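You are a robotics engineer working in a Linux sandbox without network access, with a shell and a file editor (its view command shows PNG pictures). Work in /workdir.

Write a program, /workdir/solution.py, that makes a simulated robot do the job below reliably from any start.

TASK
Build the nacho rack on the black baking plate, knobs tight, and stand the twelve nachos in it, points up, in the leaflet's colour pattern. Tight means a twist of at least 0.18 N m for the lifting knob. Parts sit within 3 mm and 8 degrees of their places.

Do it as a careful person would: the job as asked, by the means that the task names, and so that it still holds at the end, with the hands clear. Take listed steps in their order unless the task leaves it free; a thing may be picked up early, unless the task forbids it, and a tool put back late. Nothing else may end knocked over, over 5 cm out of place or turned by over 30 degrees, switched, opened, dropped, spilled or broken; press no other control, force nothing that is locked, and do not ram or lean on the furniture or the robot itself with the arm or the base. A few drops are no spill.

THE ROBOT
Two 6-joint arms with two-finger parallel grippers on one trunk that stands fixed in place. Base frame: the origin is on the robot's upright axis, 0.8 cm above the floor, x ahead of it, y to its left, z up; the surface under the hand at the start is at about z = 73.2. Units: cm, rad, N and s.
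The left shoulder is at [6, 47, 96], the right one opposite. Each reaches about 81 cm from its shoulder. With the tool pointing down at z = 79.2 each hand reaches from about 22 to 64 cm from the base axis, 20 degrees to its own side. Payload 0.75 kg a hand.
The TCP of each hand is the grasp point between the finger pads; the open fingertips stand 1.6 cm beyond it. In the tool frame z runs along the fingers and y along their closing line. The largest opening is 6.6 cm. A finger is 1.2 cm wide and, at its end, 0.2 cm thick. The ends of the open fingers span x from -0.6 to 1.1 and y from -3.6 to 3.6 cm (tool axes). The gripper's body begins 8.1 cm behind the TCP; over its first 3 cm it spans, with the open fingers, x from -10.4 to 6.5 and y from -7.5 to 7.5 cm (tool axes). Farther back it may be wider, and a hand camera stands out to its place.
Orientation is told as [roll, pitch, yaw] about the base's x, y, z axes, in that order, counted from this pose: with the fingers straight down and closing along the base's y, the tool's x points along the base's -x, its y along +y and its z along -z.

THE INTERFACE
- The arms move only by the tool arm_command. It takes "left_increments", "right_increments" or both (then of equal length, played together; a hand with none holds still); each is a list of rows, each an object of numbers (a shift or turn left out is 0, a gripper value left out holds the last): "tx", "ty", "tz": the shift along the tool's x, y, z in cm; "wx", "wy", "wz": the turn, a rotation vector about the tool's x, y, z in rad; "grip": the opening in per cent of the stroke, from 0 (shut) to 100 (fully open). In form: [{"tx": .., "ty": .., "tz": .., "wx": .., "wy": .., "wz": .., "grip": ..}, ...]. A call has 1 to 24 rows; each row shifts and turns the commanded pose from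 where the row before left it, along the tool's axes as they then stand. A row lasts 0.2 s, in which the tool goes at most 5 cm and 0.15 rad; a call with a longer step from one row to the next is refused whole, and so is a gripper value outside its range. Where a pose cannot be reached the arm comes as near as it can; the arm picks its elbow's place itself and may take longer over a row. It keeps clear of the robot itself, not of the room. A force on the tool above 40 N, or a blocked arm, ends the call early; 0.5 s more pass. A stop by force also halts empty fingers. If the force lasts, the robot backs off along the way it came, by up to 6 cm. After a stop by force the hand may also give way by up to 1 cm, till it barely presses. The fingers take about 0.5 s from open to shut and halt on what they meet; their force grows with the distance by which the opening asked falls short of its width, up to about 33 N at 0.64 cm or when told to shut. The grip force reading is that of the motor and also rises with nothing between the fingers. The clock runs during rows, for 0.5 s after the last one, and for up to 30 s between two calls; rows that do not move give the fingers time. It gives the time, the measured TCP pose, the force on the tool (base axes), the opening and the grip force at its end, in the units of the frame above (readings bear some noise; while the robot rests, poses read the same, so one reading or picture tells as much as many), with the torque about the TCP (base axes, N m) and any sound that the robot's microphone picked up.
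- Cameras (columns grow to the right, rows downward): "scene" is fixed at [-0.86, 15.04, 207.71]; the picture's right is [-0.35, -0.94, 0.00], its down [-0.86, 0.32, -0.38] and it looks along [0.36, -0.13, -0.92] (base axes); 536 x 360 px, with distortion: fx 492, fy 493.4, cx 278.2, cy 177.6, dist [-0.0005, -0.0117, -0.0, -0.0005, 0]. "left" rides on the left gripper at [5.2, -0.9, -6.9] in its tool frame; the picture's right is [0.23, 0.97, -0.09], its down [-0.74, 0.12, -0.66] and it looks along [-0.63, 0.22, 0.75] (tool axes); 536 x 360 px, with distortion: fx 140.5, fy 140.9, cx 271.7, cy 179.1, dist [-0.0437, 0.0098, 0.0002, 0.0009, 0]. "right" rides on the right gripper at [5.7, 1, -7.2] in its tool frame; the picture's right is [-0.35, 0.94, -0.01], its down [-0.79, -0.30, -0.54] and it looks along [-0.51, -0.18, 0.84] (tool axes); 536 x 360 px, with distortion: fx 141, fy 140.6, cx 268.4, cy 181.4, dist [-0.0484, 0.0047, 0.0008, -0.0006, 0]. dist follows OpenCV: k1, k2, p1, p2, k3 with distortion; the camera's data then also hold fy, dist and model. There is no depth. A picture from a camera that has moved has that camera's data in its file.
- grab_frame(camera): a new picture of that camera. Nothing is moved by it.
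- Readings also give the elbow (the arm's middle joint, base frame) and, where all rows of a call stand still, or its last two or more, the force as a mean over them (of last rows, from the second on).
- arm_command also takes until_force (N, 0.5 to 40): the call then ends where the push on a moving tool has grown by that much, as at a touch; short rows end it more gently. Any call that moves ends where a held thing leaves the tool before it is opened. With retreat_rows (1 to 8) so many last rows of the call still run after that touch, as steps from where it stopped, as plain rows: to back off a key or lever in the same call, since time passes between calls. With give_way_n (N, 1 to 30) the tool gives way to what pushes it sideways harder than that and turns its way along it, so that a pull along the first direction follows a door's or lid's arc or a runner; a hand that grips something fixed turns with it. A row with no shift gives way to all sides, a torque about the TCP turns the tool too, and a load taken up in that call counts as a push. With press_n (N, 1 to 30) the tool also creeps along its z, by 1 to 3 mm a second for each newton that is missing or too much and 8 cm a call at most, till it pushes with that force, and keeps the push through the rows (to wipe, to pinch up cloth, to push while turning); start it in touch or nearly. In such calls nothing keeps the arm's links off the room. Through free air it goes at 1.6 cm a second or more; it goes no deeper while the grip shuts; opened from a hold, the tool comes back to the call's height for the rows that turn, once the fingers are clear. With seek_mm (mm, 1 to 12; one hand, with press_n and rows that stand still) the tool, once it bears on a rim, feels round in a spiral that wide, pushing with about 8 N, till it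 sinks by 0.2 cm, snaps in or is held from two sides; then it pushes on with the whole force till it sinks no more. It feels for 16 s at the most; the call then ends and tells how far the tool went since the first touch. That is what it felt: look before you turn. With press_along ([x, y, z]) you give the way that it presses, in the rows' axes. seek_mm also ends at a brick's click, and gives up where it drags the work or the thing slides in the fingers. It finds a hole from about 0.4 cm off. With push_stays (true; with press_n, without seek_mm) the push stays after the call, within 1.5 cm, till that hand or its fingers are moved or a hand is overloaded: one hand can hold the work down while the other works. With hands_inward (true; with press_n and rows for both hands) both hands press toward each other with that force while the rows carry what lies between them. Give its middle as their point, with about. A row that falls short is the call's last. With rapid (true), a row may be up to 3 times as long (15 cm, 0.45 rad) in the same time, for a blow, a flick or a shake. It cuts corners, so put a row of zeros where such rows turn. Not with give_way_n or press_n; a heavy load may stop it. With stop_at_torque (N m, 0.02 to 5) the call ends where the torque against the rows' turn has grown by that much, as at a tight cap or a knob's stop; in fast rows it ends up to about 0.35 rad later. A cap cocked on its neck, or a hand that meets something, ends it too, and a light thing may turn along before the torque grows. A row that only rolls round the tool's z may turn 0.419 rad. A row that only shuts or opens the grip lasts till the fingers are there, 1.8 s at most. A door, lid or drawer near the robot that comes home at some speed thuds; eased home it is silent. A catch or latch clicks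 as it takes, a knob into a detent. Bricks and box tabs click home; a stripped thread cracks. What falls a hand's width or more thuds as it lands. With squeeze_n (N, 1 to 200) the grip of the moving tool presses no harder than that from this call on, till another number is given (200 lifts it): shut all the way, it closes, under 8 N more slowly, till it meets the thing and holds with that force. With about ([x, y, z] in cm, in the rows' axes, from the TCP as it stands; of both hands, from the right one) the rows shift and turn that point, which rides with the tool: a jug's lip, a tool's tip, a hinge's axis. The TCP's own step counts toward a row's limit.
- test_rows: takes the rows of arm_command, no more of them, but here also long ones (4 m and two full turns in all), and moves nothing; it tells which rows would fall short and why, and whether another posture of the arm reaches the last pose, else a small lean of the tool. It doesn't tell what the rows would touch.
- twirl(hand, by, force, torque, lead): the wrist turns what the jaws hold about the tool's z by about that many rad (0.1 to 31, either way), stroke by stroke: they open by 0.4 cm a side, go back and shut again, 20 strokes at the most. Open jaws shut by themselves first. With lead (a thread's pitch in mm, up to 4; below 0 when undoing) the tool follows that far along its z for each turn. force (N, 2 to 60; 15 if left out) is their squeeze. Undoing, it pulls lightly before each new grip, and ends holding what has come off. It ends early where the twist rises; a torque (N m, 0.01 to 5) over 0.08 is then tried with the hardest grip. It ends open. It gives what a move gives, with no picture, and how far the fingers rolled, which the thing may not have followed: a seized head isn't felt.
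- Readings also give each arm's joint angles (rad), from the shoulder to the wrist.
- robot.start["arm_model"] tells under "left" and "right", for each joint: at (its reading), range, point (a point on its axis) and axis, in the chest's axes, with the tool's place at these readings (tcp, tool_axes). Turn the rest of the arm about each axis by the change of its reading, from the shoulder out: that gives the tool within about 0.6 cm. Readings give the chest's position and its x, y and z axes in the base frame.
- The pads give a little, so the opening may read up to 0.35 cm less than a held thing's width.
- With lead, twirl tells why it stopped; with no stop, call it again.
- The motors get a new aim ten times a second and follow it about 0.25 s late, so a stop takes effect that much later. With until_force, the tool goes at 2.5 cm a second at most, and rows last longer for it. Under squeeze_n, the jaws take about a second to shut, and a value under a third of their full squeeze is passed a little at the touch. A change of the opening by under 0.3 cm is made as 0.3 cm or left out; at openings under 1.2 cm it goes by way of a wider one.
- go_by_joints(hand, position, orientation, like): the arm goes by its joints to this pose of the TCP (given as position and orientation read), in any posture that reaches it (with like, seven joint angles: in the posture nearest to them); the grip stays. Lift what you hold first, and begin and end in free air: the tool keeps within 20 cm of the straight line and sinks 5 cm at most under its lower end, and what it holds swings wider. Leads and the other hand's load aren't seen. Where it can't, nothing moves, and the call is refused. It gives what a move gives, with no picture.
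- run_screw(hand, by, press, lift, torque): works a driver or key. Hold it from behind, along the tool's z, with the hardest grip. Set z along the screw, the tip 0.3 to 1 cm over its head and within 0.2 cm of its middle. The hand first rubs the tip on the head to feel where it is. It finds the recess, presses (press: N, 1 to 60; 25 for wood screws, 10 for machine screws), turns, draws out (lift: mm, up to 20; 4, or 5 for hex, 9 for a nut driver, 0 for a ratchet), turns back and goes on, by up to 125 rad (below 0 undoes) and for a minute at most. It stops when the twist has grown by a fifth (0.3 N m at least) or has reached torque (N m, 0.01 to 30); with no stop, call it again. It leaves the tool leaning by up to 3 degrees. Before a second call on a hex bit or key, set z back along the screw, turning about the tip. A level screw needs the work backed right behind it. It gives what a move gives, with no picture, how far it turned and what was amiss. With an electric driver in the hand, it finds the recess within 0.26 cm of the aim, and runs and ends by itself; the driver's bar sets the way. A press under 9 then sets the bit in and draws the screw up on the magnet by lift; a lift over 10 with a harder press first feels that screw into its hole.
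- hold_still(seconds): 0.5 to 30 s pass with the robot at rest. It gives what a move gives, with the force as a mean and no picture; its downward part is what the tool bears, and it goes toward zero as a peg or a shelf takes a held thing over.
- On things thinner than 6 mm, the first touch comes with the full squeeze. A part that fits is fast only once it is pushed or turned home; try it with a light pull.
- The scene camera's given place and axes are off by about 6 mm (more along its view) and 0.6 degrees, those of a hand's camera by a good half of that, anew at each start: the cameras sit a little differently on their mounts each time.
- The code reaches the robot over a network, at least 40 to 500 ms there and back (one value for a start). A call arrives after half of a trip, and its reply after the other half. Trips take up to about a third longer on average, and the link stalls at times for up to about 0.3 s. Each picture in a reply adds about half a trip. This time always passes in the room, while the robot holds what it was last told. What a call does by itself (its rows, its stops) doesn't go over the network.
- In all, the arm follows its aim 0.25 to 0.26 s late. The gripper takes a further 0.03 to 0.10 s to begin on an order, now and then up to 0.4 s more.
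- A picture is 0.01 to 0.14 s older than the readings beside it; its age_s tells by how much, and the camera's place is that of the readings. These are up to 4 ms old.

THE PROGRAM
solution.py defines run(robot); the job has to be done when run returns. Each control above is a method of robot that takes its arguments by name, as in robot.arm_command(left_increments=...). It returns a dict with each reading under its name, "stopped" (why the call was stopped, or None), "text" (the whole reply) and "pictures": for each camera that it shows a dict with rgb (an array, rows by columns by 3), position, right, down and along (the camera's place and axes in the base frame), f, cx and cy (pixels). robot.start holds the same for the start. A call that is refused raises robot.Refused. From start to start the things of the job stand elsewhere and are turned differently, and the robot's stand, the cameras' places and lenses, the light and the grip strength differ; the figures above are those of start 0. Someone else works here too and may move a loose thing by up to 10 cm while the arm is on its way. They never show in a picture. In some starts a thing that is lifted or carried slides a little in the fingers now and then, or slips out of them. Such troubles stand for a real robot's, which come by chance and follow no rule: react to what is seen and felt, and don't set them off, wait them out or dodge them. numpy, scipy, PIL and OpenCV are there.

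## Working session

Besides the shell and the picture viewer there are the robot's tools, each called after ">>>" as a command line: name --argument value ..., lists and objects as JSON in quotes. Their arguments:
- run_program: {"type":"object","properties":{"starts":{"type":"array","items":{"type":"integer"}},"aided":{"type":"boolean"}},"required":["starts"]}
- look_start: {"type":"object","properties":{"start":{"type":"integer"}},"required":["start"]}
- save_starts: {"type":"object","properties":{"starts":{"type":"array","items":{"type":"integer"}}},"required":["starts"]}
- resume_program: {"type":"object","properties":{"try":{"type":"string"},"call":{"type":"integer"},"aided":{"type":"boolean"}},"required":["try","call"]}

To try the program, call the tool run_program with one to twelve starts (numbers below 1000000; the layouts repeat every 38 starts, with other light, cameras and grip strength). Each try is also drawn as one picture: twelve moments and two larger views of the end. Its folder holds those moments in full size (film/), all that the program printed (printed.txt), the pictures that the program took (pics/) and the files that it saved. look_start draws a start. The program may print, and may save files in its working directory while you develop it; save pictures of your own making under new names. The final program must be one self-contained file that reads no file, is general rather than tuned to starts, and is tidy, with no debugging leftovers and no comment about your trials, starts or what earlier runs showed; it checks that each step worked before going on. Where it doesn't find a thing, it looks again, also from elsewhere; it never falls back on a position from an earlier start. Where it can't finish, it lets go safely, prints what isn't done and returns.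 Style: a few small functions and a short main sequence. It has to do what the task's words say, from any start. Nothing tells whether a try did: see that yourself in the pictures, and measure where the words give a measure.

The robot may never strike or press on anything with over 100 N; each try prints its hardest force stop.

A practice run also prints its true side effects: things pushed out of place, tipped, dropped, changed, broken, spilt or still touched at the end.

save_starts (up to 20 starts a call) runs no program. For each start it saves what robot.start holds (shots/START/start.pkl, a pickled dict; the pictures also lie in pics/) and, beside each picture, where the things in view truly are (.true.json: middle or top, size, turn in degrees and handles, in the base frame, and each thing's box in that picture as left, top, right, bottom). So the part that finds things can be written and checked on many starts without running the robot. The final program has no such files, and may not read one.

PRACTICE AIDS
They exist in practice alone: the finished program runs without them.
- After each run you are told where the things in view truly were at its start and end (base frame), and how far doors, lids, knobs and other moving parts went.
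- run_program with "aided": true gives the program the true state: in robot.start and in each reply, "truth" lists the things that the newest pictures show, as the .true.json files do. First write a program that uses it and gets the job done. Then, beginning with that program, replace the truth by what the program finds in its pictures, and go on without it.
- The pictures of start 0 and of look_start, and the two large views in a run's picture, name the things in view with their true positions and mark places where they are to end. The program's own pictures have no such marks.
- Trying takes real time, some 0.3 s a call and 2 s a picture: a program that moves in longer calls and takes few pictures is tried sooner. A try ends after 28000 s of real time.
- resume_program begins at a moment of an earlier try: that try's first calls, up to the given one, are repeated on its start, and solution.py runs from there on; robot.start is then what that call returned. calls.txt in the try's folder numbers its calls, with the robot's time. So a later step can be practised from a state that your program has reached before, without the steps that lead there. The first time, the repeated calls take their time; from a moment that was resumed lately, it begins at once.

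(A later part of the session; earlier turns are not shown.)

```bash
cd /workdir && cat src/g_find.py src/h_survey.py
```

```text
# ---------------------------------------------------------------- finding things

CELL = 0.3
CELLS = np.stack(np.meshgrid(np.arange(12, 90, CELL), np.arange(-52, 58, CELL), [0], indexing="ij"), -1)[:, :, 0]


def balance(world, views):
    """Sets each camera's gains so that the table has its usual green."""
    for arm in world.arms:
        colours = []
        for view in (view for view in views if view.arm is arm):
            view.enter()
            pixels = view.pixels(grid(range(30, 62), range(-36, 46), [world.level]))
            colours.append(view.sample(pixels[None])[0, view.shows(pixels, view.cover(arm.fingers))])
        colours = np.vstack(colours) / arm.gain + 1
        colours = colours[colours[:, 1] > 30]
        green = colours[:, 1] / colours[:, 0] + 0.3 * np.minimum(colours[:, 1] / colours[:, 2], 1.4)
        low, high = np.percentile(green, (60, 92))
        arm.gain = np.float32((0.78, 1.0, 0.8) / np.median(colours[(green >= low) & (green <= high)], axis=0))


def top_map(world, views, colour, height):
    """How like a colour the cells at a height over the table look, as a mean over the views that show them."""
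    points, total, weights = apply(world.table.pose @ shift(z=height), CELLS), 0, 0.03
    for view in views:
        view.enter()
        pixels, sight = view.pixels(points), view.pose[:3, 3] - points
        shown = view.shows(pixels, view.cover(view.arm.fingers + world.things, points[0, 0, 2] - 0.2))
        weight = shown * (sight[..., 2] * 25 / (sight ** 2).sum(-1)) ** 2
        total, weights = total + weight * likeness(view.hues(pixels), colour), weights + weight
    return np.float32(total / weights)


def candidates(world, cells, height, shape, rest):
    """Poses on the table, best first, at which a map of some height is high within a shape and low around it."""
    reach = int(norm(apply(rest, shape.corners)[:, :2], axis=1).max() * world.scale / CELL) + 6
    patch = grid(*[np.arange(-reach, reach + 1) * CELL / world.scale] * 2, [height]).reshape(2 * reach + 1, -1, 3)
    yaws, scores = np.arange(-90, 90.01, 200 if shape is KNOB else 35 / shape.radius) * DEG, []
    for yaw in yaws:
        outside = shape.distance(apply(inv(turn(z=yaw) @ rest), patch))
        inner, outer = outside < 0.1, abs(outside - 0.9) < 0.45
        scores.append(cv2.filter2D(cells, -1, inner / inner.sum() - outer / outer.sum()))
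    best, yaws = np.max(scores, 0) * world.surface, yaws[np.argmax(scores, 0)]
    while best.max() > 0.15:
        cell = np.unravel_index(best.argmax(), best.shape)
        pose = shift(*CELLS[cell]) @ turn(z=yaws[cell]) @ rest
        yield pose
        best[(shape.distance(apply(inv(pose), CELLS)) < 1) & (norm(CELLS - CELLS[cell], axis=-1) < 4)] = 0


def map_table(world, views):
    """Notes the table's outline. Whatever is neither bare table nor a known thing counts as a steep hill."""
    bare = top_map(world, views, TABLE_COLOUR, 0) > 0.3
    for thing in world.things:
        bare |= thing.distance(apply(world.table.pose, CELLS + (0, 0, 0.5))) < 1.5
    bare = cv2.morphologyEx(np.uint8(bare), cv2.MORPH_OPEN, np.ones((7, 7)))
    hull = cv2.convexHull(cv2.findNonZero(bare)) if bare.any() else np.zeros((1, 2), np.int32)
    bare = cv2.morphologyEx(bare, cv2.MORPH_CLOSE, np.ones((5, 5)))
    world.surface = cv2.fillConvexPoly(np.zeros_like(bare), hull, 1)
    unknown = (1 - bare) & (world.surface | (CELLS[..., 0] > 55) & (CELLS[..., 1] > -30))
    world.hills = (cv2.distanceTransform(unknown, cv2.DIST_L2, 3) * CELL * 2).clip(0, 30)
    world.hills[CELLS[..., 0] < 19] = 0
    world.hills[CELLS[..., 0] < 16] = PLATFORM[1] - world.level


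def evidence(world, views, thing, enough):
    """Matches a thing in all views, and tells by how much more than a given share of its edges they bear it out."""
    views = sorted(views, key=lambda view: norm(view.pose[:3, 3] - thing.middle))
    for view in views:
        view.matches.pop(thing, None)
    for view in views * 2:
        world.see(view, [thing])
    matches = [view.matches[thing] for view in views if thing in view.matches]
    weights = np.array([match.count * match.share for match in matches]) * any(match.sound for match in matches)
    trace("  confirm", thing.shape.name, thing.middle, thing.pose[2, :3], weights @ [match.quality for match in matches] / (weights.sum() + 3), weights.sum())
    return weights @ [match.quality - enough for match in matches] - 3 * enough


def confirm(world, views, thing, enough=None):
    """Gives a thing up as lost unless the views bear it out."""
    saved = world.save()
    if evidence(world, views, thing, enough or ENOUGH[thing.shape]) < 0:
        world.restore(saved)
        thing.lose()


def find(world, views, shape, rest=np.eye(4), colour=None):
    """Looks for the lost things of a shape among those that stand upright on the table."""
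    if not world.lost(shape):
        return
    tries, wide = 3 * len(world.lost(shape)) + 5, 0.25 + shape.radius / 25
    height = min(shape.bodies[0][:, 2].max(), 2.3)
    cells = top_map(world, views, colour or COLOURS[shape], height * world.scale)
    poses = (pose for pose in candidates(world, cells, height, shape, rest)
             if all(other.distance(apply(world.table.pose @ pose, shape.middle)) > 0.1 for other in world.things))
    for pose in itertools.islice(poses, tries):
        for thing in world.lost(shape)[:1]:
            thing.put(world.table, pose, spread(wide, 0, 0, 2 + 25 / shape.radius))
            confirm(world, views, thing)


def face_hues(world, views, nacho):
    """The colour of a nacho's face against that of its board, as a weighted median over the views."""
    rows = [np.zeros((4, 1)) + [[0], [0], [0], [0.02]]]
    for view in views:
        view.enter()
        sight = apply(inv(nacho.pose), view.pose[:3, 3])
        points = apply(nacho.pose, np.array([(-0.7, 0, 1.8), (0.7, 0, 1.8), (0, 0, 2), (0, 0, 2.4)]) * nacho.size)
        wood = apply(nacho.parent.pose, grid([0], (-4, -2, 0, 2, 4), [1.5]) * nacho.size)
        wood = wood[view.within(view.pixels(wood)) & ~world.screen(view, nacho.parent)(wood)]
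        if len(wood):
            shown = view.within(view.pixels(points)) & ~world.screen(view, nacho)(points, 1.2)
            hues = np.squeeze(view.hues(view.pixels(points)[None])) - np.median(view.hues(view.pixels(wood)[None]), axis=2)
            rows.append(np.vstack([hues, shown * (25 * sight[1] / (sight @ sight)) ** 2]))
    *hues, weights = np.hstack(rows)
    return [np.sort(hue)[np.searchsorted(np.cumsum(weights[np.argsort(hue)]), weights.sum() / 2)] for hue in hues]


def find_slotted_nachos(world, views, board):
    """Shares the lost nachos out among a board's slots by their colours; slots may stay empty."""
    lost = world.lost(*NACHOS)
    probes = [Node(world, board, scaled(slot, board.size), np.zeros(6), NACHOS[0]) for slot in BOARD_SLOTS]
    world.nodes += probes
    hues = [face_hues(world, views, probe) for probe in probes]
    del world.nodes[-len(probes):]
    means, widths = zip(*[SLOT_COLOURS[nacho.shape] for nacho in lost], *[SLOT_COLOURS[None]] * len(probes))
    for slot, k in zip(*linear_sum_assignment(norm((np.array(hues)[:, None] - means) / widths, axis=2))):
        trace("  slot", np.array(hues[slot]), k < len(lost) and lost[k].shape.name)
        if k < len(lost):
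            lost[k].fit(board, probes[slot].local)


# ---------------------------------------------------------------- the survey

# Where the left hand looks from: x, y, height over the table, yaw and pitch. The right hand mirrors it.
LOOKOUTS = ((36, 40, 19, 0, 10), (58, 36, 22, 0, 30), (54, 36, 20, -85, 10), (51, 21, 21, -10, 25),
            (47, 9, 21, -60, 20), (40, 10, 20, -10, 15), (29, 12, 20, 0, 0), (30, 27, 21, 0, 0))
MORE_LOOKOUTS = ((44, 45, 16, -30, 10), (50, 30, 16, -130, 0), (44, 16, 16, -120, 10), (32, 6, 16, -130, 15),
                 (28, 22, 16, -90, 0), (32, 38, 16, -140, 10))


def rest_pose(world, arm):
    return downward(34, 36 * arm.side, world.level + 22, -60 * arm.side)


def look_round(world, lookouts):
    views = []
    for arm in world.arms:
        for x, y, height, yaw, pitch in lookouts:
            arm.move(downward(x, y * arm.side, world.level + height, yaw * arm.side, pitch))
            views.append(world.shoot(arm))
        arm.move(rest_pose(world, arm))
    return views


def recheck(world, views):
    """Gives up as lost whatever is no longer where it was. Nachos in the rack are always looked for anew."""
    for thing in world.things:
        if thing.shape in NACHOS and (thing.parent is world.plate or not thing.found):
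            thing.lose()
        elif thing.found and not (thing.fitted or thing.held):
            thing.loosen(world.play(thing) / 4)
            confirm(world, views, thing)


def find_racked_nachos(world, views):
    """Tries the lost nachos in the slots that are meant for their colour."""
    for shape, place in nacho_places(world):
        if world.lost(shape) and not place.sitter(*NACHOS):
            nacho = world.lost(shape)[0]
            nacho.put(world.plate, place.seat, IN_SLOT)
            confirm(world, views, nacho)
            trace("  racked", nacho.found and step_of(inv(place.pose) @ nacho.pose))
            settle(world, nacho)


def settle(world, nacho):
    """Notes it if a nacho stands in a slot."""
    for place in free_slots(world):
        if nacho.found and nacho.shape in NACHOS and place.miss(nacho) < 0.7:
            nacho.fit(place.parent, place.seat)


def find_all(world, views):
    balance(world, views)
    recheck(world, views)
    map_table(world, views)
    boards = world.lost(BOARD)
    find(world, views, PLATE, rest=turn(z=-90 * DEG), colour=world.plate.parts and RACK_COLOUR)
    for shape in (BOARD, RAIL, BAR, KNOB):
        find(world, views, shape)
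    if world.plate.found and world.plate.parts:
        find_racked_nachos(world, views)
    for board in boards:
        if board.found:
            find_slotted_nachos(world, views, board)
    for view in views:
        world.see(view)
    map_table(world, views)
    world.refresh()
    trace("FOUND", [len(world.all(shape)) for shape in COUNTS], world.scale)


def survey(world):
    """Looks over the whole table, then closely at what may be a missing part, and once more from elsewhere if need be."""
    views = []
    for lookouts in (LOOKOUTS, MORE_LOOKOUTS):
        if not views or world.lost(*COUNTS):
            views += look_round(world, lookouts)
            find_all(world, views)
            for shape in (RAIL, BAR, KNOB, *NACHOS):
                if world.lost(shape) and not world.lost(PLATE, BOARD):
                    find_strays(world, views, shape)


# ---------------------------------------------------------------- parts that lie anyhow

VOXEL = 0.25


def stray_likeness(world, views, shape, points):
    """How like a shape's colour some points look, as a mean over the views, leaving out known things of that colour."""
    kindred = next((shapes for shapes in ((RAIL, BAR), (KNOB, NACHOS[0])) if shape in shapes), [shape])
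    total, weights = 0, 0.05
    for view in views:
        view.enter()
        pixels, sight = view.pixels(points), view.pose[:3, 3] - points
        weight = view.shows(pixels, view.cover(view.arm.fingers)) * (25 ** 2 / (sight ** 2).sum(-1)) ** 2
        like = likeness(view.hues(pixels), COLOURS[shape], 1.15) * view.shows(pixels, view.cover(world.all(*kindred)))
        total, weights = total + weight * like, weights + weight
    world.refresh()
    return total / weights


def stray_spots(world, views, shape):
    """Points over the open table, best first, where a shape's colour shows that no known thing accounts for."""
    layers = np.array([apply(world.table.pose @ shift(z=height), CELLS) for height in (0.4, 1.6, 3, 5)])
    scores = np.array([cv2.GaussianBlur(stray_likeness(world, views, shape, layer), (0, 0), 2) for layer in layers])
    scores *= world.surface * (cv2.dilate(world.hills, np.ones((15, 15))) < 9)
    while scores.max() > 0.2:
        spot = layers[np.unravel_index(scores.argmax(), scores.shape)]
        trace("SPOT", shape.name, spot, scores.max())
        yield spot
        scores[norm((layers - spot)[..., :2], axis=-1) < shape.radius + 1] = 0
        for thing in world.all(shape):
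            scores[thing.distance(layers) < 1.5] = 0


def lookout(world, eye, spot, heights):
    """The cost, the arm and the pose of its tool that are best for a look at a spot from a point."""
    choices = [(np.inf, None, None)]
    for arm, yaw, pitch in itertools.product(world.arms, range(0, 360, 30), (-15, 0, 20, 40)):
        camera = downward(0, 0, 0, yaw, pitch) @ arm.mount
        camera[:3, 3] = eye
        pose, facing = camera @ inv(arm.mount), camera[:3, 2] @ (spot - eye) / norm(spot - eye)
        if facing > 0.72 and not arm.load:
            choices.append((strain(arm, pose, heights, 6.6) + abs(pitch) / 40 - facing - arm.side * spot[1] / 5, arm, pose))
    return min(choices, key=cost_of)


def look_closely(world, spot):
    heights, views = relief(world) + 2, []
    eyes = [apply(side, (8, 0, max(spot[2] + 13, world.level + 17))) + spot * (1, 1, 0) for side in turns(2, 5)]
    lookouts = [lookout(world, eye, spot, heights) for eye in eyes]
    for arm in world.arms:
        for pose in sorted((pose for _, chosen, pose in lookouts if chosen is arm), key=lambda pose: arm.angles(pose)[5]):
            hop(arm, pose)
            views.append(world.look(arm))
        make_way(world)
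    return views


def fit_stray(thing, face, spot, volume):
    """The pose near one of a thing's faces at which it best fills a volume of likeness round a spot."""
    chance, corners = np.random.default_rng(0), thing.shape.corners
    points = chance.uniform(corners.min(0) - 1, corners.max(0) + 1, (6000, 3))
    outside, lying = thing.shape.distance(points), scaled(face, 0) @ shift(*-thing.shape.middle * thing.size)
    inner, halo = (apply(lying, points[chosen][:120] * thing.size) for chosen in (outside < 0, abs(outside - 0.7) < 0.3))
    stride = np.r_[1, 1, 1, np.minimum(1 / thing.shape.radius, (1, 0.3)), 0.3]
    trials = chance.standard_normal((3000, 6)) * stride
    trials[:, 3] = chance.uniform(-90, 90, len(trials)) * DEG
    trials[:, :3] -= Rotation.from_euler("ZYX", trials[:, 3:]).apply(chance.choice(inner, len(trials)))

    def filled(points):
        at = Rotation.from_euler("ZYX", trials[:, 3:]).as_matrix() @ points.T + trials[:, :3, None]
        index = np.int32(at.swapaxes(1, 2) / VOXEL + np.divide(volume.shape, 2)).clip(0, np.subtract(volume.shape, 1))
        return volume[tuple(index.T)].mean(0)

    for width in np.geomspace(0.7, 0.06, 14):
        best = trials[np.argsort(0.4 * filled(halo) - filled(inner) + 0.1 * (trials[:, 4:] ** 2).sum(1))[:20]]
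        trials = np.vstack([best, np.repeat(best, 25, 0) + chance.standard_normal((500, 6)) * stride * width])
    return shift(*spot + best[0, :3]) @ turn(*Rotation.from_euler("ZYX", best[0, 3:]).as_rotvec()) @ lying


def stray_poses(world, views, thing, spot):
    """For each of a thing's faces, its likeliest pose on the table near a spot."""
    across, up = (np.arange(-count, count + 1) * VOXEL for count in (int((1.6 * thing.shape.radius + 1.5) / VOXEL), 18))
    points = spot + np.stack(np.meshgrid(across, across, up, indexing="ij"), -1)
    volume = stray_likeness(world, views, thing.shape, points.reshape(len(across), -1, 3)).reshape(points.shape[:3]) ** 2
    volume[points[..., 2] < world.level - 0.2] = -0.3
    return [inv(world.table.pose) @ fit_stray(thing, face, spot, volume) for face in thing.shape.faces]


def level_out(thing):
    """Takes a thing that is nearly level to be quite so."""
    axis = thing.local[:3, abs(thing.local[2, :3]).argmax()]
    middle, corners = apply(thing.local, thing.shape.middle * thing.size), thing.shape.corners
    level = shift(*middle) @ turn(*np.cross(axis, (0, 0, np.sign(axis[2])))) @ shift(*-middle) @ thing.local
    if norm(apply(level, corners) - apply(thing.local, corners), axis=1).max() < 0.25:
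        thing.put(thing.parent, level, spread(0.15, 0.15, 0, 5 / thing.shape.radius))


def place_stray(world, views, thing, spot):
    """Finds out how a lost thing lies near a spot, if it is there."""
    views = sorted(views, key=lambda view: norm(view.pose[:3, 3] - spot))[:8]
    doubt, trials = np.r_[0.3, 0.3, 0.3, 0.15, [0.4 / thing.shape.radius] * 2], []
    for pose in stray_poses(world, views, thing, spot):
        saved = world.save()
        thing.put(world.table, pose, doubt)
        trials.append((evidence(world, views, thing, 0.6), thing.local))
        world.restore(saved)
    thing.put(world.table, max(trials, key=cost_of)[1], doubt / 2)
    level_out(thing)
    confirm(world, views, thing, 0.45 if thing.shape in NACHOS else 0.6)
    world.refresh()


def find_strays(world, views, shape):
    """Looks closely at the spots where lost things of a shape may lie."""
    for spot in itertools.islice(stray_spots(world, views, shape), len(world.lost(shape)) + 1):
        for thing in world.lost(shape)[:1]:
            place_stray(world, views + look_closely(world, spot), thing, spot)
            trace("STRAY", shape.name, thing.found and (thing.middle, thing.pose[2, :3]))
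    map_table(world, views)
    world.refresh()
```

```bash
cd /workdir && cat src/i_plan.py src/m_task.py
```

```text
# ---------------------------------------------------------------- planning

REACH, HOVER, RELAY_COST = 59.9, 4.0, 3
Way = collections.namedtuple("Way", "cost thing arm grasp place")  # A way without a place leads to the other hand.
NO_WAY = Way(np.inf, None, None, None, None)
cost_of = operator.itemgetter(0)


class Place:
    """Where a thing is to sit on a parent, how far it is guided on its way down, and which way round it goes."""

    def __init__(self, parent, local, depth=0.0, way_round=np.eye(4)):
        self.parent, self.local, self.depth, self.way_round = parent, local, depth, way_round

    @property
    def seat(self):
        return scaled(self.local, self.parent.size) if self.parent.shape else self.local

    @property
    def pose(self):
        return self.parent.pose @ self.seat

    def turns(self, thing):
        """The same place, in each of the ways round that are alike for a thing."""
        return [Place(self.parent, self.local, self.depth, self.way_round @ scaled(alike, thing.size))
                for alike in thing.shape.alike]

    def foot(self, thing):
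        """The upright frame on a thing that is to come onto this place."""
        return thing.pose @ inv(self.way_round)

    def miss(self, thing):
        """How far any corner of a thing is from where it belongs."""
        corners = np.array([(0, 0, 0), (0, 0, KNOB_TOP)]) if thing.shape is KNOB else thing.shape.corners
        off = scaled(inv(self.pose) @ thing.pose, 1 / thing.size)
        return min(norm(apply(off @ alike, corners) - corners, axis=1).max() for alike in thing.shape.alike)

    def sitter(self, *shapes):
        return next((part for part in self.parent.parts if part.shape in shapes and part.fitted
                     and norm((part.local - self.seat)[:3, 3]) < 1), None)


def grasp_at(x, y, low, yaw, pitch, lean=0):
    """A pose of the tool with its pads at a spot and its fingertips down to a height; a lean tips its closing line."""
    pose = downward(0, 0, 0, 0, pitch) @ shift(x=-0.27 * (pitch != 0), z=-1.0)
    pose = shift(z=-apply(pose, FINGERS[1].bodies[0])[:, 2].min()) @ pose
    return shift(x, y, low) @ turn(z=yaw * DEG) @ turn(x=lean * DEG) @ pose


def bites(shape, face):
    """How a shape that lies on one of its faces can be gripped, as a cost and the arguments of `grasp_at`."""
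    spots, lows, yaw, pitches = [0], [(0, 0.5, 0)], 0, (0, -10, 10, -20, 20, -30, 30, 40, 50)
    y = apply(shape.faces[face], (0, 0, 2.2) if shape is KNOB else shape.middle)[1]
    if shape is RAIL:
        spots, lows = (-3, 0, 3, -6, -9, 6), lows + [(0.5, 0.8, lean) for lean in (10, -10, 19, -19, 26, -26) if not face]
    elif shape is BAR:
        spots, lows = (-2.5, 0, 2.5, -5.5, 5.5), {0: [(0, 0.2, 0), (3, 0.42, 10), (3, 0.42, -10)], 1: lows}.get(face, [])
    elif shape is KNOB:
        lows, yaw, pitches = lows if face else [(0, 1.4, 0)], 90, pitches + (-40, -50)
    elif face % 2:
        spots, lows, pitches = [0.15], [(0, 0.3, 0)], (0, 10, 20, 30)
    else:
        lows = [] if face else [(0, 1.7, 0), (1.8, 2.3, 0), (3, 2.8, 0)]
    return [(cost + (pitch / 30) ** 2 + (max(abs(x + 1.5), 1.5) / 4) ** 2, (x, y, low, yaw, pitch, lean))
            for x, (cost, low, lean), pitch in itertools.product(spots, lows, pitches)]


@functools.lru_cache(None)
def grasps(shape, size, faces=range(4)):
    """The ways to hold a shape, best first, as pairs of a cost and a pose of the tool."""
    plain = [(cost, scaled(inv(shape.faces[face]), size) @ grasp_at(x, y * size, *rest))
             for face in faces for cost, (x, y, *rest) in bites(shape, face)]
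    return sorted(((cost, scaled(alike, size) @ grasp) for cost, grasp in plain for alike in shape.alike), key=cost_of)


def suits(grasp, shape, place):
    """Parts go into their places only from a square grip, and a knob only from the tool's axis."""
    if shape is KNOB:
        return not place.depth or grasp[2, 2] < -0.997 and norm(grasp[:2, 3]) < 0.3
    return not place.depth or abs(grasp[1, 1]) > 0.99


def by_edges(thing, grasp):
    return thing.shape in NACHOS and abs(grasp[1, 1]) < 0.5


def thickness(thing, grasp):
    corners, line = thing.shape.corners * thing.size, grasp[:3, 1]
    return min(np.ptp(corners @ line), np.ptp(corners[:, abs(line).argmax()]))


def opening(thing, grasp):
    return 2.2 if thickness(thing, grasp) < 0.6 else round(thickness(thing, grasp) + 1.6, 1)


def cells_of(points):
    index = np.int32((points[..., :2] - CELLS[0, 0, :2]) / CELL + 0.5).clip(0, np.array(CELLS.shape[:2]) - 1)
    return index[..., 0], index[..., 1]


def relief(world, without=()):
    """The heights of all that stands on the table, a little widened."""
    heights = world.hills.copy()
    for thing in world.things:
        if not (thing.held or thing in without):
            points = thing.points
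            np.maximum.at(heights, cells_of(points), points[:, 2] - world.level)
    return cv2.dilate(heights, np.ones((3, 3))) + world.level


def clearance(heights, points):
    return (points[:, 2] - heights[cells_of(points)]).min()


@functools.lru_cache(50)
def hand_points(width):
    return np.vstack([HAND_ROOM] + [FINGERS[side].surface + (0, side * width / 2, 0) for side in (1, -1)])


def within_reach(arm, pose):
    wrist = arm.wrist(pose)
    return norm(wrist) < REACH + 1.5 and wrist[2] > -12


def strain(arm, pose, heights, width):
    """The cost of bringing a hand to a pose; infinite where it is out of reach or something is in the way."""
    if not within_reach(arm, pose) or clearance(heights, apply(pose, hand_points(width))) < 0:
        return np.inf
    angles = arm.angles_for(pose)
    told = arm.pose_of(angles)
    far = norm(arm.wrist(told) + (0, 0, 2))
    if far > REACH or far < 22 or angles[1] > 1.2 or not 0.35 < angles[4] < 2.1 or abs(angles[3::2]).max() > 2.9:
        return np.inf
    if told[0, 3] < 40 and (apply(told, hand_points(width))[:, ::2] < PLATFORM).all(1).any():
        return np.inf
    return (max(far - 57, 0) / 3) ** 2 + 0.05 * angles[5] ** 2 + 0.3 * angles[3] ** 2


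def holds_at(world, thing, pose, heights):
    """The ways in which a thing could be taken at a pose, as cost, arm and grasp, best first."""
    holds = []
    for arm in world.arms:
        ways = ((cost + 8 * abs(pose[2] @ grasp[:, 1]) + strain(arm, pose @ grasp, heights, opening(thing, grasp)), arm, grasp)
                for cost, grasp in grasps(thing.shape, round(thing.size, 2)) if within_reach(arm, pose @ grasp))
        holds += itertools.islice((way for way in ways if way[0] < np.inf), 60)
    return sorted(holds, key=cost_of)


def holds_of(world, thing):
    held = [(0, arm, inv(thing.local)) for arm in world.arms if arm.load is thing]
    return held or holds_at(world, thing, thing.pose, relief(world, [thing]))


def best_way(thing, holds, place, heights):
    """The cheapest way to set a thing on a place with one of some holds."""
    best, choices = NO_WAY, [(turned, turned.pose @ turned.way_round) for turned in place.turns(thing)]
    for (cost, arm, grasp), (turned, pose) in itertools.product(holds, choices):
        if cost < best.cost and suits(grasp, thing.shape, place) and within_reach(arm, pose @ grasp):
            cost += strain(arm, pose @ grasp, heights, opening(thing, grasp))
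            best = min(best, Way(cost, thing, arm, grasp, turned), key=cost_of)
    return best


def free_spots(world, thing, kept_free=np.False_, face=0):
    """Places on the table with room for a thing, the nearest to it and to the middle of the work first."""
    free = np.uint8((relief(world, [thing]) < world.level + 0.1) & world.surface & ~kept_free)
    room, lying = cv2.distanceTransform(free, cv2.DIST_L2, 3) * CELL, scaled(thing.shape.faces[face], thing.size)
    spots = grid(np.arange(24, 62, 2.0), np.arange(-44, 45, 2.0), [0])
    border, found = apply(lying, np.vstack(thing.shape.skins)[::3] * thing.size), []
    for yaw in [-90 * DEG] if thing.shape is KNOB else np.arange(0, 360 if face else 180, 15) * DEG:
        least = room[cells_of(spots[:, None] + apply(turn(z=yaw), border))].min(1)
        cost = norm(spots - thing.middle * (1, 1, 0), axis=1) / 2 + norm(spots - (36, 0, 0), axis=1) - 6 * least.clip(0, 4)
        found += [(cost[k], *spots[k], yaw) for k in np.flatnonzero(least > 1.5)]
    chosen = []
    for _, *spot, yaw in sorted(found):
        if all(norm(place.local[:3, 3] - spot) > 5 for place in chosen):
            chosen.append(Place(world.table, shift(*spot) @ turn(z=yaw), 0, lying))
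            yield chosen[-1]


def free_slots(world, but_for=None):
    """The empty slots in the rack, from the near row on and but for those of one colour, and those in the boards."""
    places = [place for shape, place in nacho_places(world)[::-1] if shape is not but_for and len(world.plate.parts) > 3]
    places += [Place(board, slot, 1.0) for board in world.all(BOARD) for slot in BOARD_SLOTS]
    return [place for place in places if not place.sitter(*NACHOS)]


def way_aside(world, thing, kept_free=np.False_):
    """The best way to lay a thing somewhere on the table, upright if it can be, from where it is easy to take again."""
    holds, heights, best = holds_of(world, thing), relief(world, [thing]), NO_WAY
    for face in (0, 1, 3, 2):
        for k, spot in enumerate(itertools.islice(free_spots(world, thing, kept_free, face), 20 * (best is NO_WAY))):
            way = best_way(thing, holds, spot, heights)
            if way.cost + 0.2 * k < best.cost:
                again = holds_at(world, thing, shift(x=-0.7) @ spot.pose @ spot.way_round, heights) + [(9,)]
                best = min(best, way._replace(cost=way.cost + 0.2 * k + 2 * again[0][0]), key=cost_of)
    return best


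def offer(giver, hold, grasp, widths):
    """The cost and the pose at which a thing is easiest to hold for both hands at once."""
    across = (grasp - hold)[:3, 2] * giver.side
    halfway = across / norm(across) + (0, 1, 0)
    centred = turn(*halfway * np.pi / norm(halfway)) @ shift(*-(hold + grasp)[:3, 3] / 2)
    middle, heights = shift(36, 0, giver.world.level + 18), relief(giver.world) + 2
    poses = [middle @ turn(*lean) @ spin @ centred for lean in grid((-0.3, 0, 0.3), [0], (-0.4, 0, 0.4)) for spin in turns(1, 16)]
    return min(((strain(giver, pose @ hold, heights, widths[0]) + strain(giver.other, pose @ grasp, heights, widths[1]), pose)
                for pose in poses), key=cost_of)


def meeting(giver, thing, hold):
    """The cost, the thing's pose and the grasp with which the other hand can take over a thing by its top."""
    width, meetings = opening(thing, hold), [(np.inf, None, None)]
    hand = cKDTree(apply(hold, np.vstack([hand_points(thickness(thing, hold)), hand_points(width)])))
    for cost, grasp in grasps(thing.shape, round(thing.size, 2), (0,)):
        if len(meetings) < 5 and grasp[:3, 2] @ hold[:3, 2] < 0.5 and abs(grasp[2, 1]) < 0.1:
            gap = hand.query(apply(grasp, hand_points(opening(thing, grasp))), distance_upper_bound=2)[0].min()
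            if gap > 0.55:
                effort, pose = offer(giver, hold, grasp, (width, opening(thing, grasp)))
                meetings.append((cost + effort + 2 / gap, pose, grasp))
    return min(meetings, key=cost_of)


def way_to(world, thing, places, relayed):
    """The best way for a thing to one of some places, or else its first leg, to where the thing can be taken anew."""
    holds, heights = holds_of(world, thing), relief(world, [thing])
    places = [place for place in places if place.miss(thing) < 1] or places
    best = min((best_way(thing, holds, place, heights) for place in places), key=cost_of)
    stops = free_slots(world, thing.shape) if thing.shape in NACHOS else free_spots(world, thing)
    for stop in itertools.islice(stops, 24 if relayed and holds else 0):
        leg = best_way(thing, holds, stop, heights)
        cost = leg.cost + RELAY_COST * (1 + (stop.parent.shape is BOARD))
        if cost + 0.5 < best.cost:
            again = holds_at(world, thing, stop.pose, heights)
            cost += min(best_way(thing, again, place, heights).cost for place in places)
            best = min(best, leg._replace(cost=cost), key=cost_of)
    if relayed and best is NO_WAY and not thing.upright:
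        ways = [Way(cost + meeting(arm, thing, hold)[0], thing, arm, hold, None) for cost, arm, hold in holds[:6]]
        aside = way_aside(world, thing)
        best = min([best, *ways, aside._replace(cost=aside.cost + 20)], key=cost_of)
    return best


# ---------------------------------------------------------------- the job

ROUNDS = 15
RED, GREEN, YELLOW = NACHOS
# The leaflet's pattern, from the far row to the near one and from left to right.
PATTERN = ((RED, GREEN, YELLOW), (YELLOW, RED, GREEN), (GREEN, RED, YELLOW), (YELLOW, GREEN, RED))


def nacho_places(world):
    return [(shape, Place(world.plate, shift(x, y, PLATE_TOP + RAIL_TOP - SLOT_DEPTH), SLOT_DEPTH))
            for y, row in zip(ROWS, PATTERN) for x, shape in zip(COLUMNS, row)]


def steps(world):
    """The leaflet's steps, each as pairs of a shape and its place."""
    plate, rails, bars = world.plate, PLATE_TOP + RAIL_TOP, PLATE_TOP + RAIL_TOP + BAR_TOP
    pins = (LONG_PIN_TOP, SHORT_PIN_TOP, SHORT_PIN_TOP, LONG_PIN_TOP)
    yield [(RAIL, Place(plate, shift(0, y, PLATE_TOP), top - PLATE_TOP)) for y, top in zip(ROWS, pins)]
    yield [(BAR, Place(plate, shift(x, 0, rails) @ turn(z=90 * DEG), STUD_TOP - rails)) for x in (-END, END)]
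    yield [(KNOB, Place(plate, shift(x, 0, bars), STUD_TOP - bars)) for x in (-END, END)]
    for first in range(0, 12, 3):
        yield nacho_places(world)[first:first + 3]


def open_steps(world):
    """What each of the unfinished steps still wants."""
    wants = ([(shape, place) for shape, place in step if not place.sitter(shape)] for step in steps(world))
    return [wanted for wanted in wants if wanted]


def spare_parts(world):
    settled = [place.sitter(shape) for step in steps(world) for shape, place in step]
    return [thing for thing in world.all(RAIL, BAR, KNOB, *NACHOS) if thing not in settled]


def easiest_way(world, things, wanted):
    """The best way to bring one of some things to a place that wants its shape; relays are the second choice."""
    for relayed in (False, True):
        jobs = [(thing, [place for shape, place in wanted if shape is thing.shape and not place.sitter(*NACHOS)])
                for thing in things]
        best = min((way_to(world, thing, places, relayed) for thing, places in jobs if places), key=cost_of, default=NO_WAY)
        if best.cost < RELAY_COST + 2:
            break
    return best


def urgent_way(world, wants):
    """The way for what is in a hand or lies astray on the plate: to its place if that is ready, or else aside."""
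    spare, on_plate = spare_parts(world), swept(world.plate, world.plate.pose, 0)
    urgent = [thing for thing in spare if thing.held] or [thing for thing in spare if on_plate[cells_of(thing.points)].mean() > 0.1]
    ways = itertools.chain((easiest_way(world, urgent, wanted) for wanted in wants), (way_aside(world, thing) for thing in urgent))
    return next((way for way in ways if way is not NO_WAY), NO_WAY)


def next_ways(world, wants):
    """The ways to go on, in order of preference. Loose nachos go before any board is slid."""
    yield urgent_way(world, wants)
    if not any(arm.load for arm in world.arms):
        yield easiest_way(world, [thing for thing in spare_parts(world) if thing.parent.shape is not BOARD], wants[0])
        if wants[0][0][0] in NACHOS:
            for board in world.all(BOARD):
                fetch_board(world, board)
            yield from (easiest_way(world, spare_parts(world), wanted) for wanted in wants)


def build(world):
    if not world.plate.found:
        raise Trouble("the plate is not to be seen")
    fetch_plate(world)
    for _ in range(60):
        wants = open_steps(world)
        if not wants:
            return
        shape = wants[0][0][0]
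        way = next((way for way in next_ways(world, wants if shape in NACHOS else wants[:1]) if way is not NO_WAY), None)
        if not way:
            break
        carry(world, way)
    raise Trouble(f"no {shape.name} can be brought to its place")


def undone(world):
    """What is still to do, in words."""
    if not world.plate.found:
        return ["the plate is not to be seen"]
    gaps = [f"a {shape.name} is not in its place" for wanted in open_steps(world) for shape, _ in wanted]
    return gaps + ["a board is not back in its place" for _ in strayed_boards(world)]


def tidy(world):
    for board in strayed_boards(world):
        slide_board(world, board, world.homes[board])


def attempt(world, *actions):
    """Does some actions in turn, and tells whether they all worked."""
    try:
        for action in actions:
            action(world)
    except (Trouble, world.robot.Refused) as trouble:
        trace("TROUBLE", trouble)
        print("Trouble:", trouble)
        return False
    return True


def empty_hands(world):
    for arm in world.arms:
        if arm.load:
            lay_aside(world, arm.load)


def run(robot):
    world = World(robot)
    for _ in range(ROUNDS):
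        if attempt(world, back_off, clear_hands, survey):
            if not undone(world):
                print("The rack is built and loaded.")
                return
            attempt(world, build, tidy)
    attempt(world, back_off, empty_hands, tidy)
    attempt(world, back_off, make_way)
    print("Not done:", "; ".join(undone(world)) or "the last check")
```

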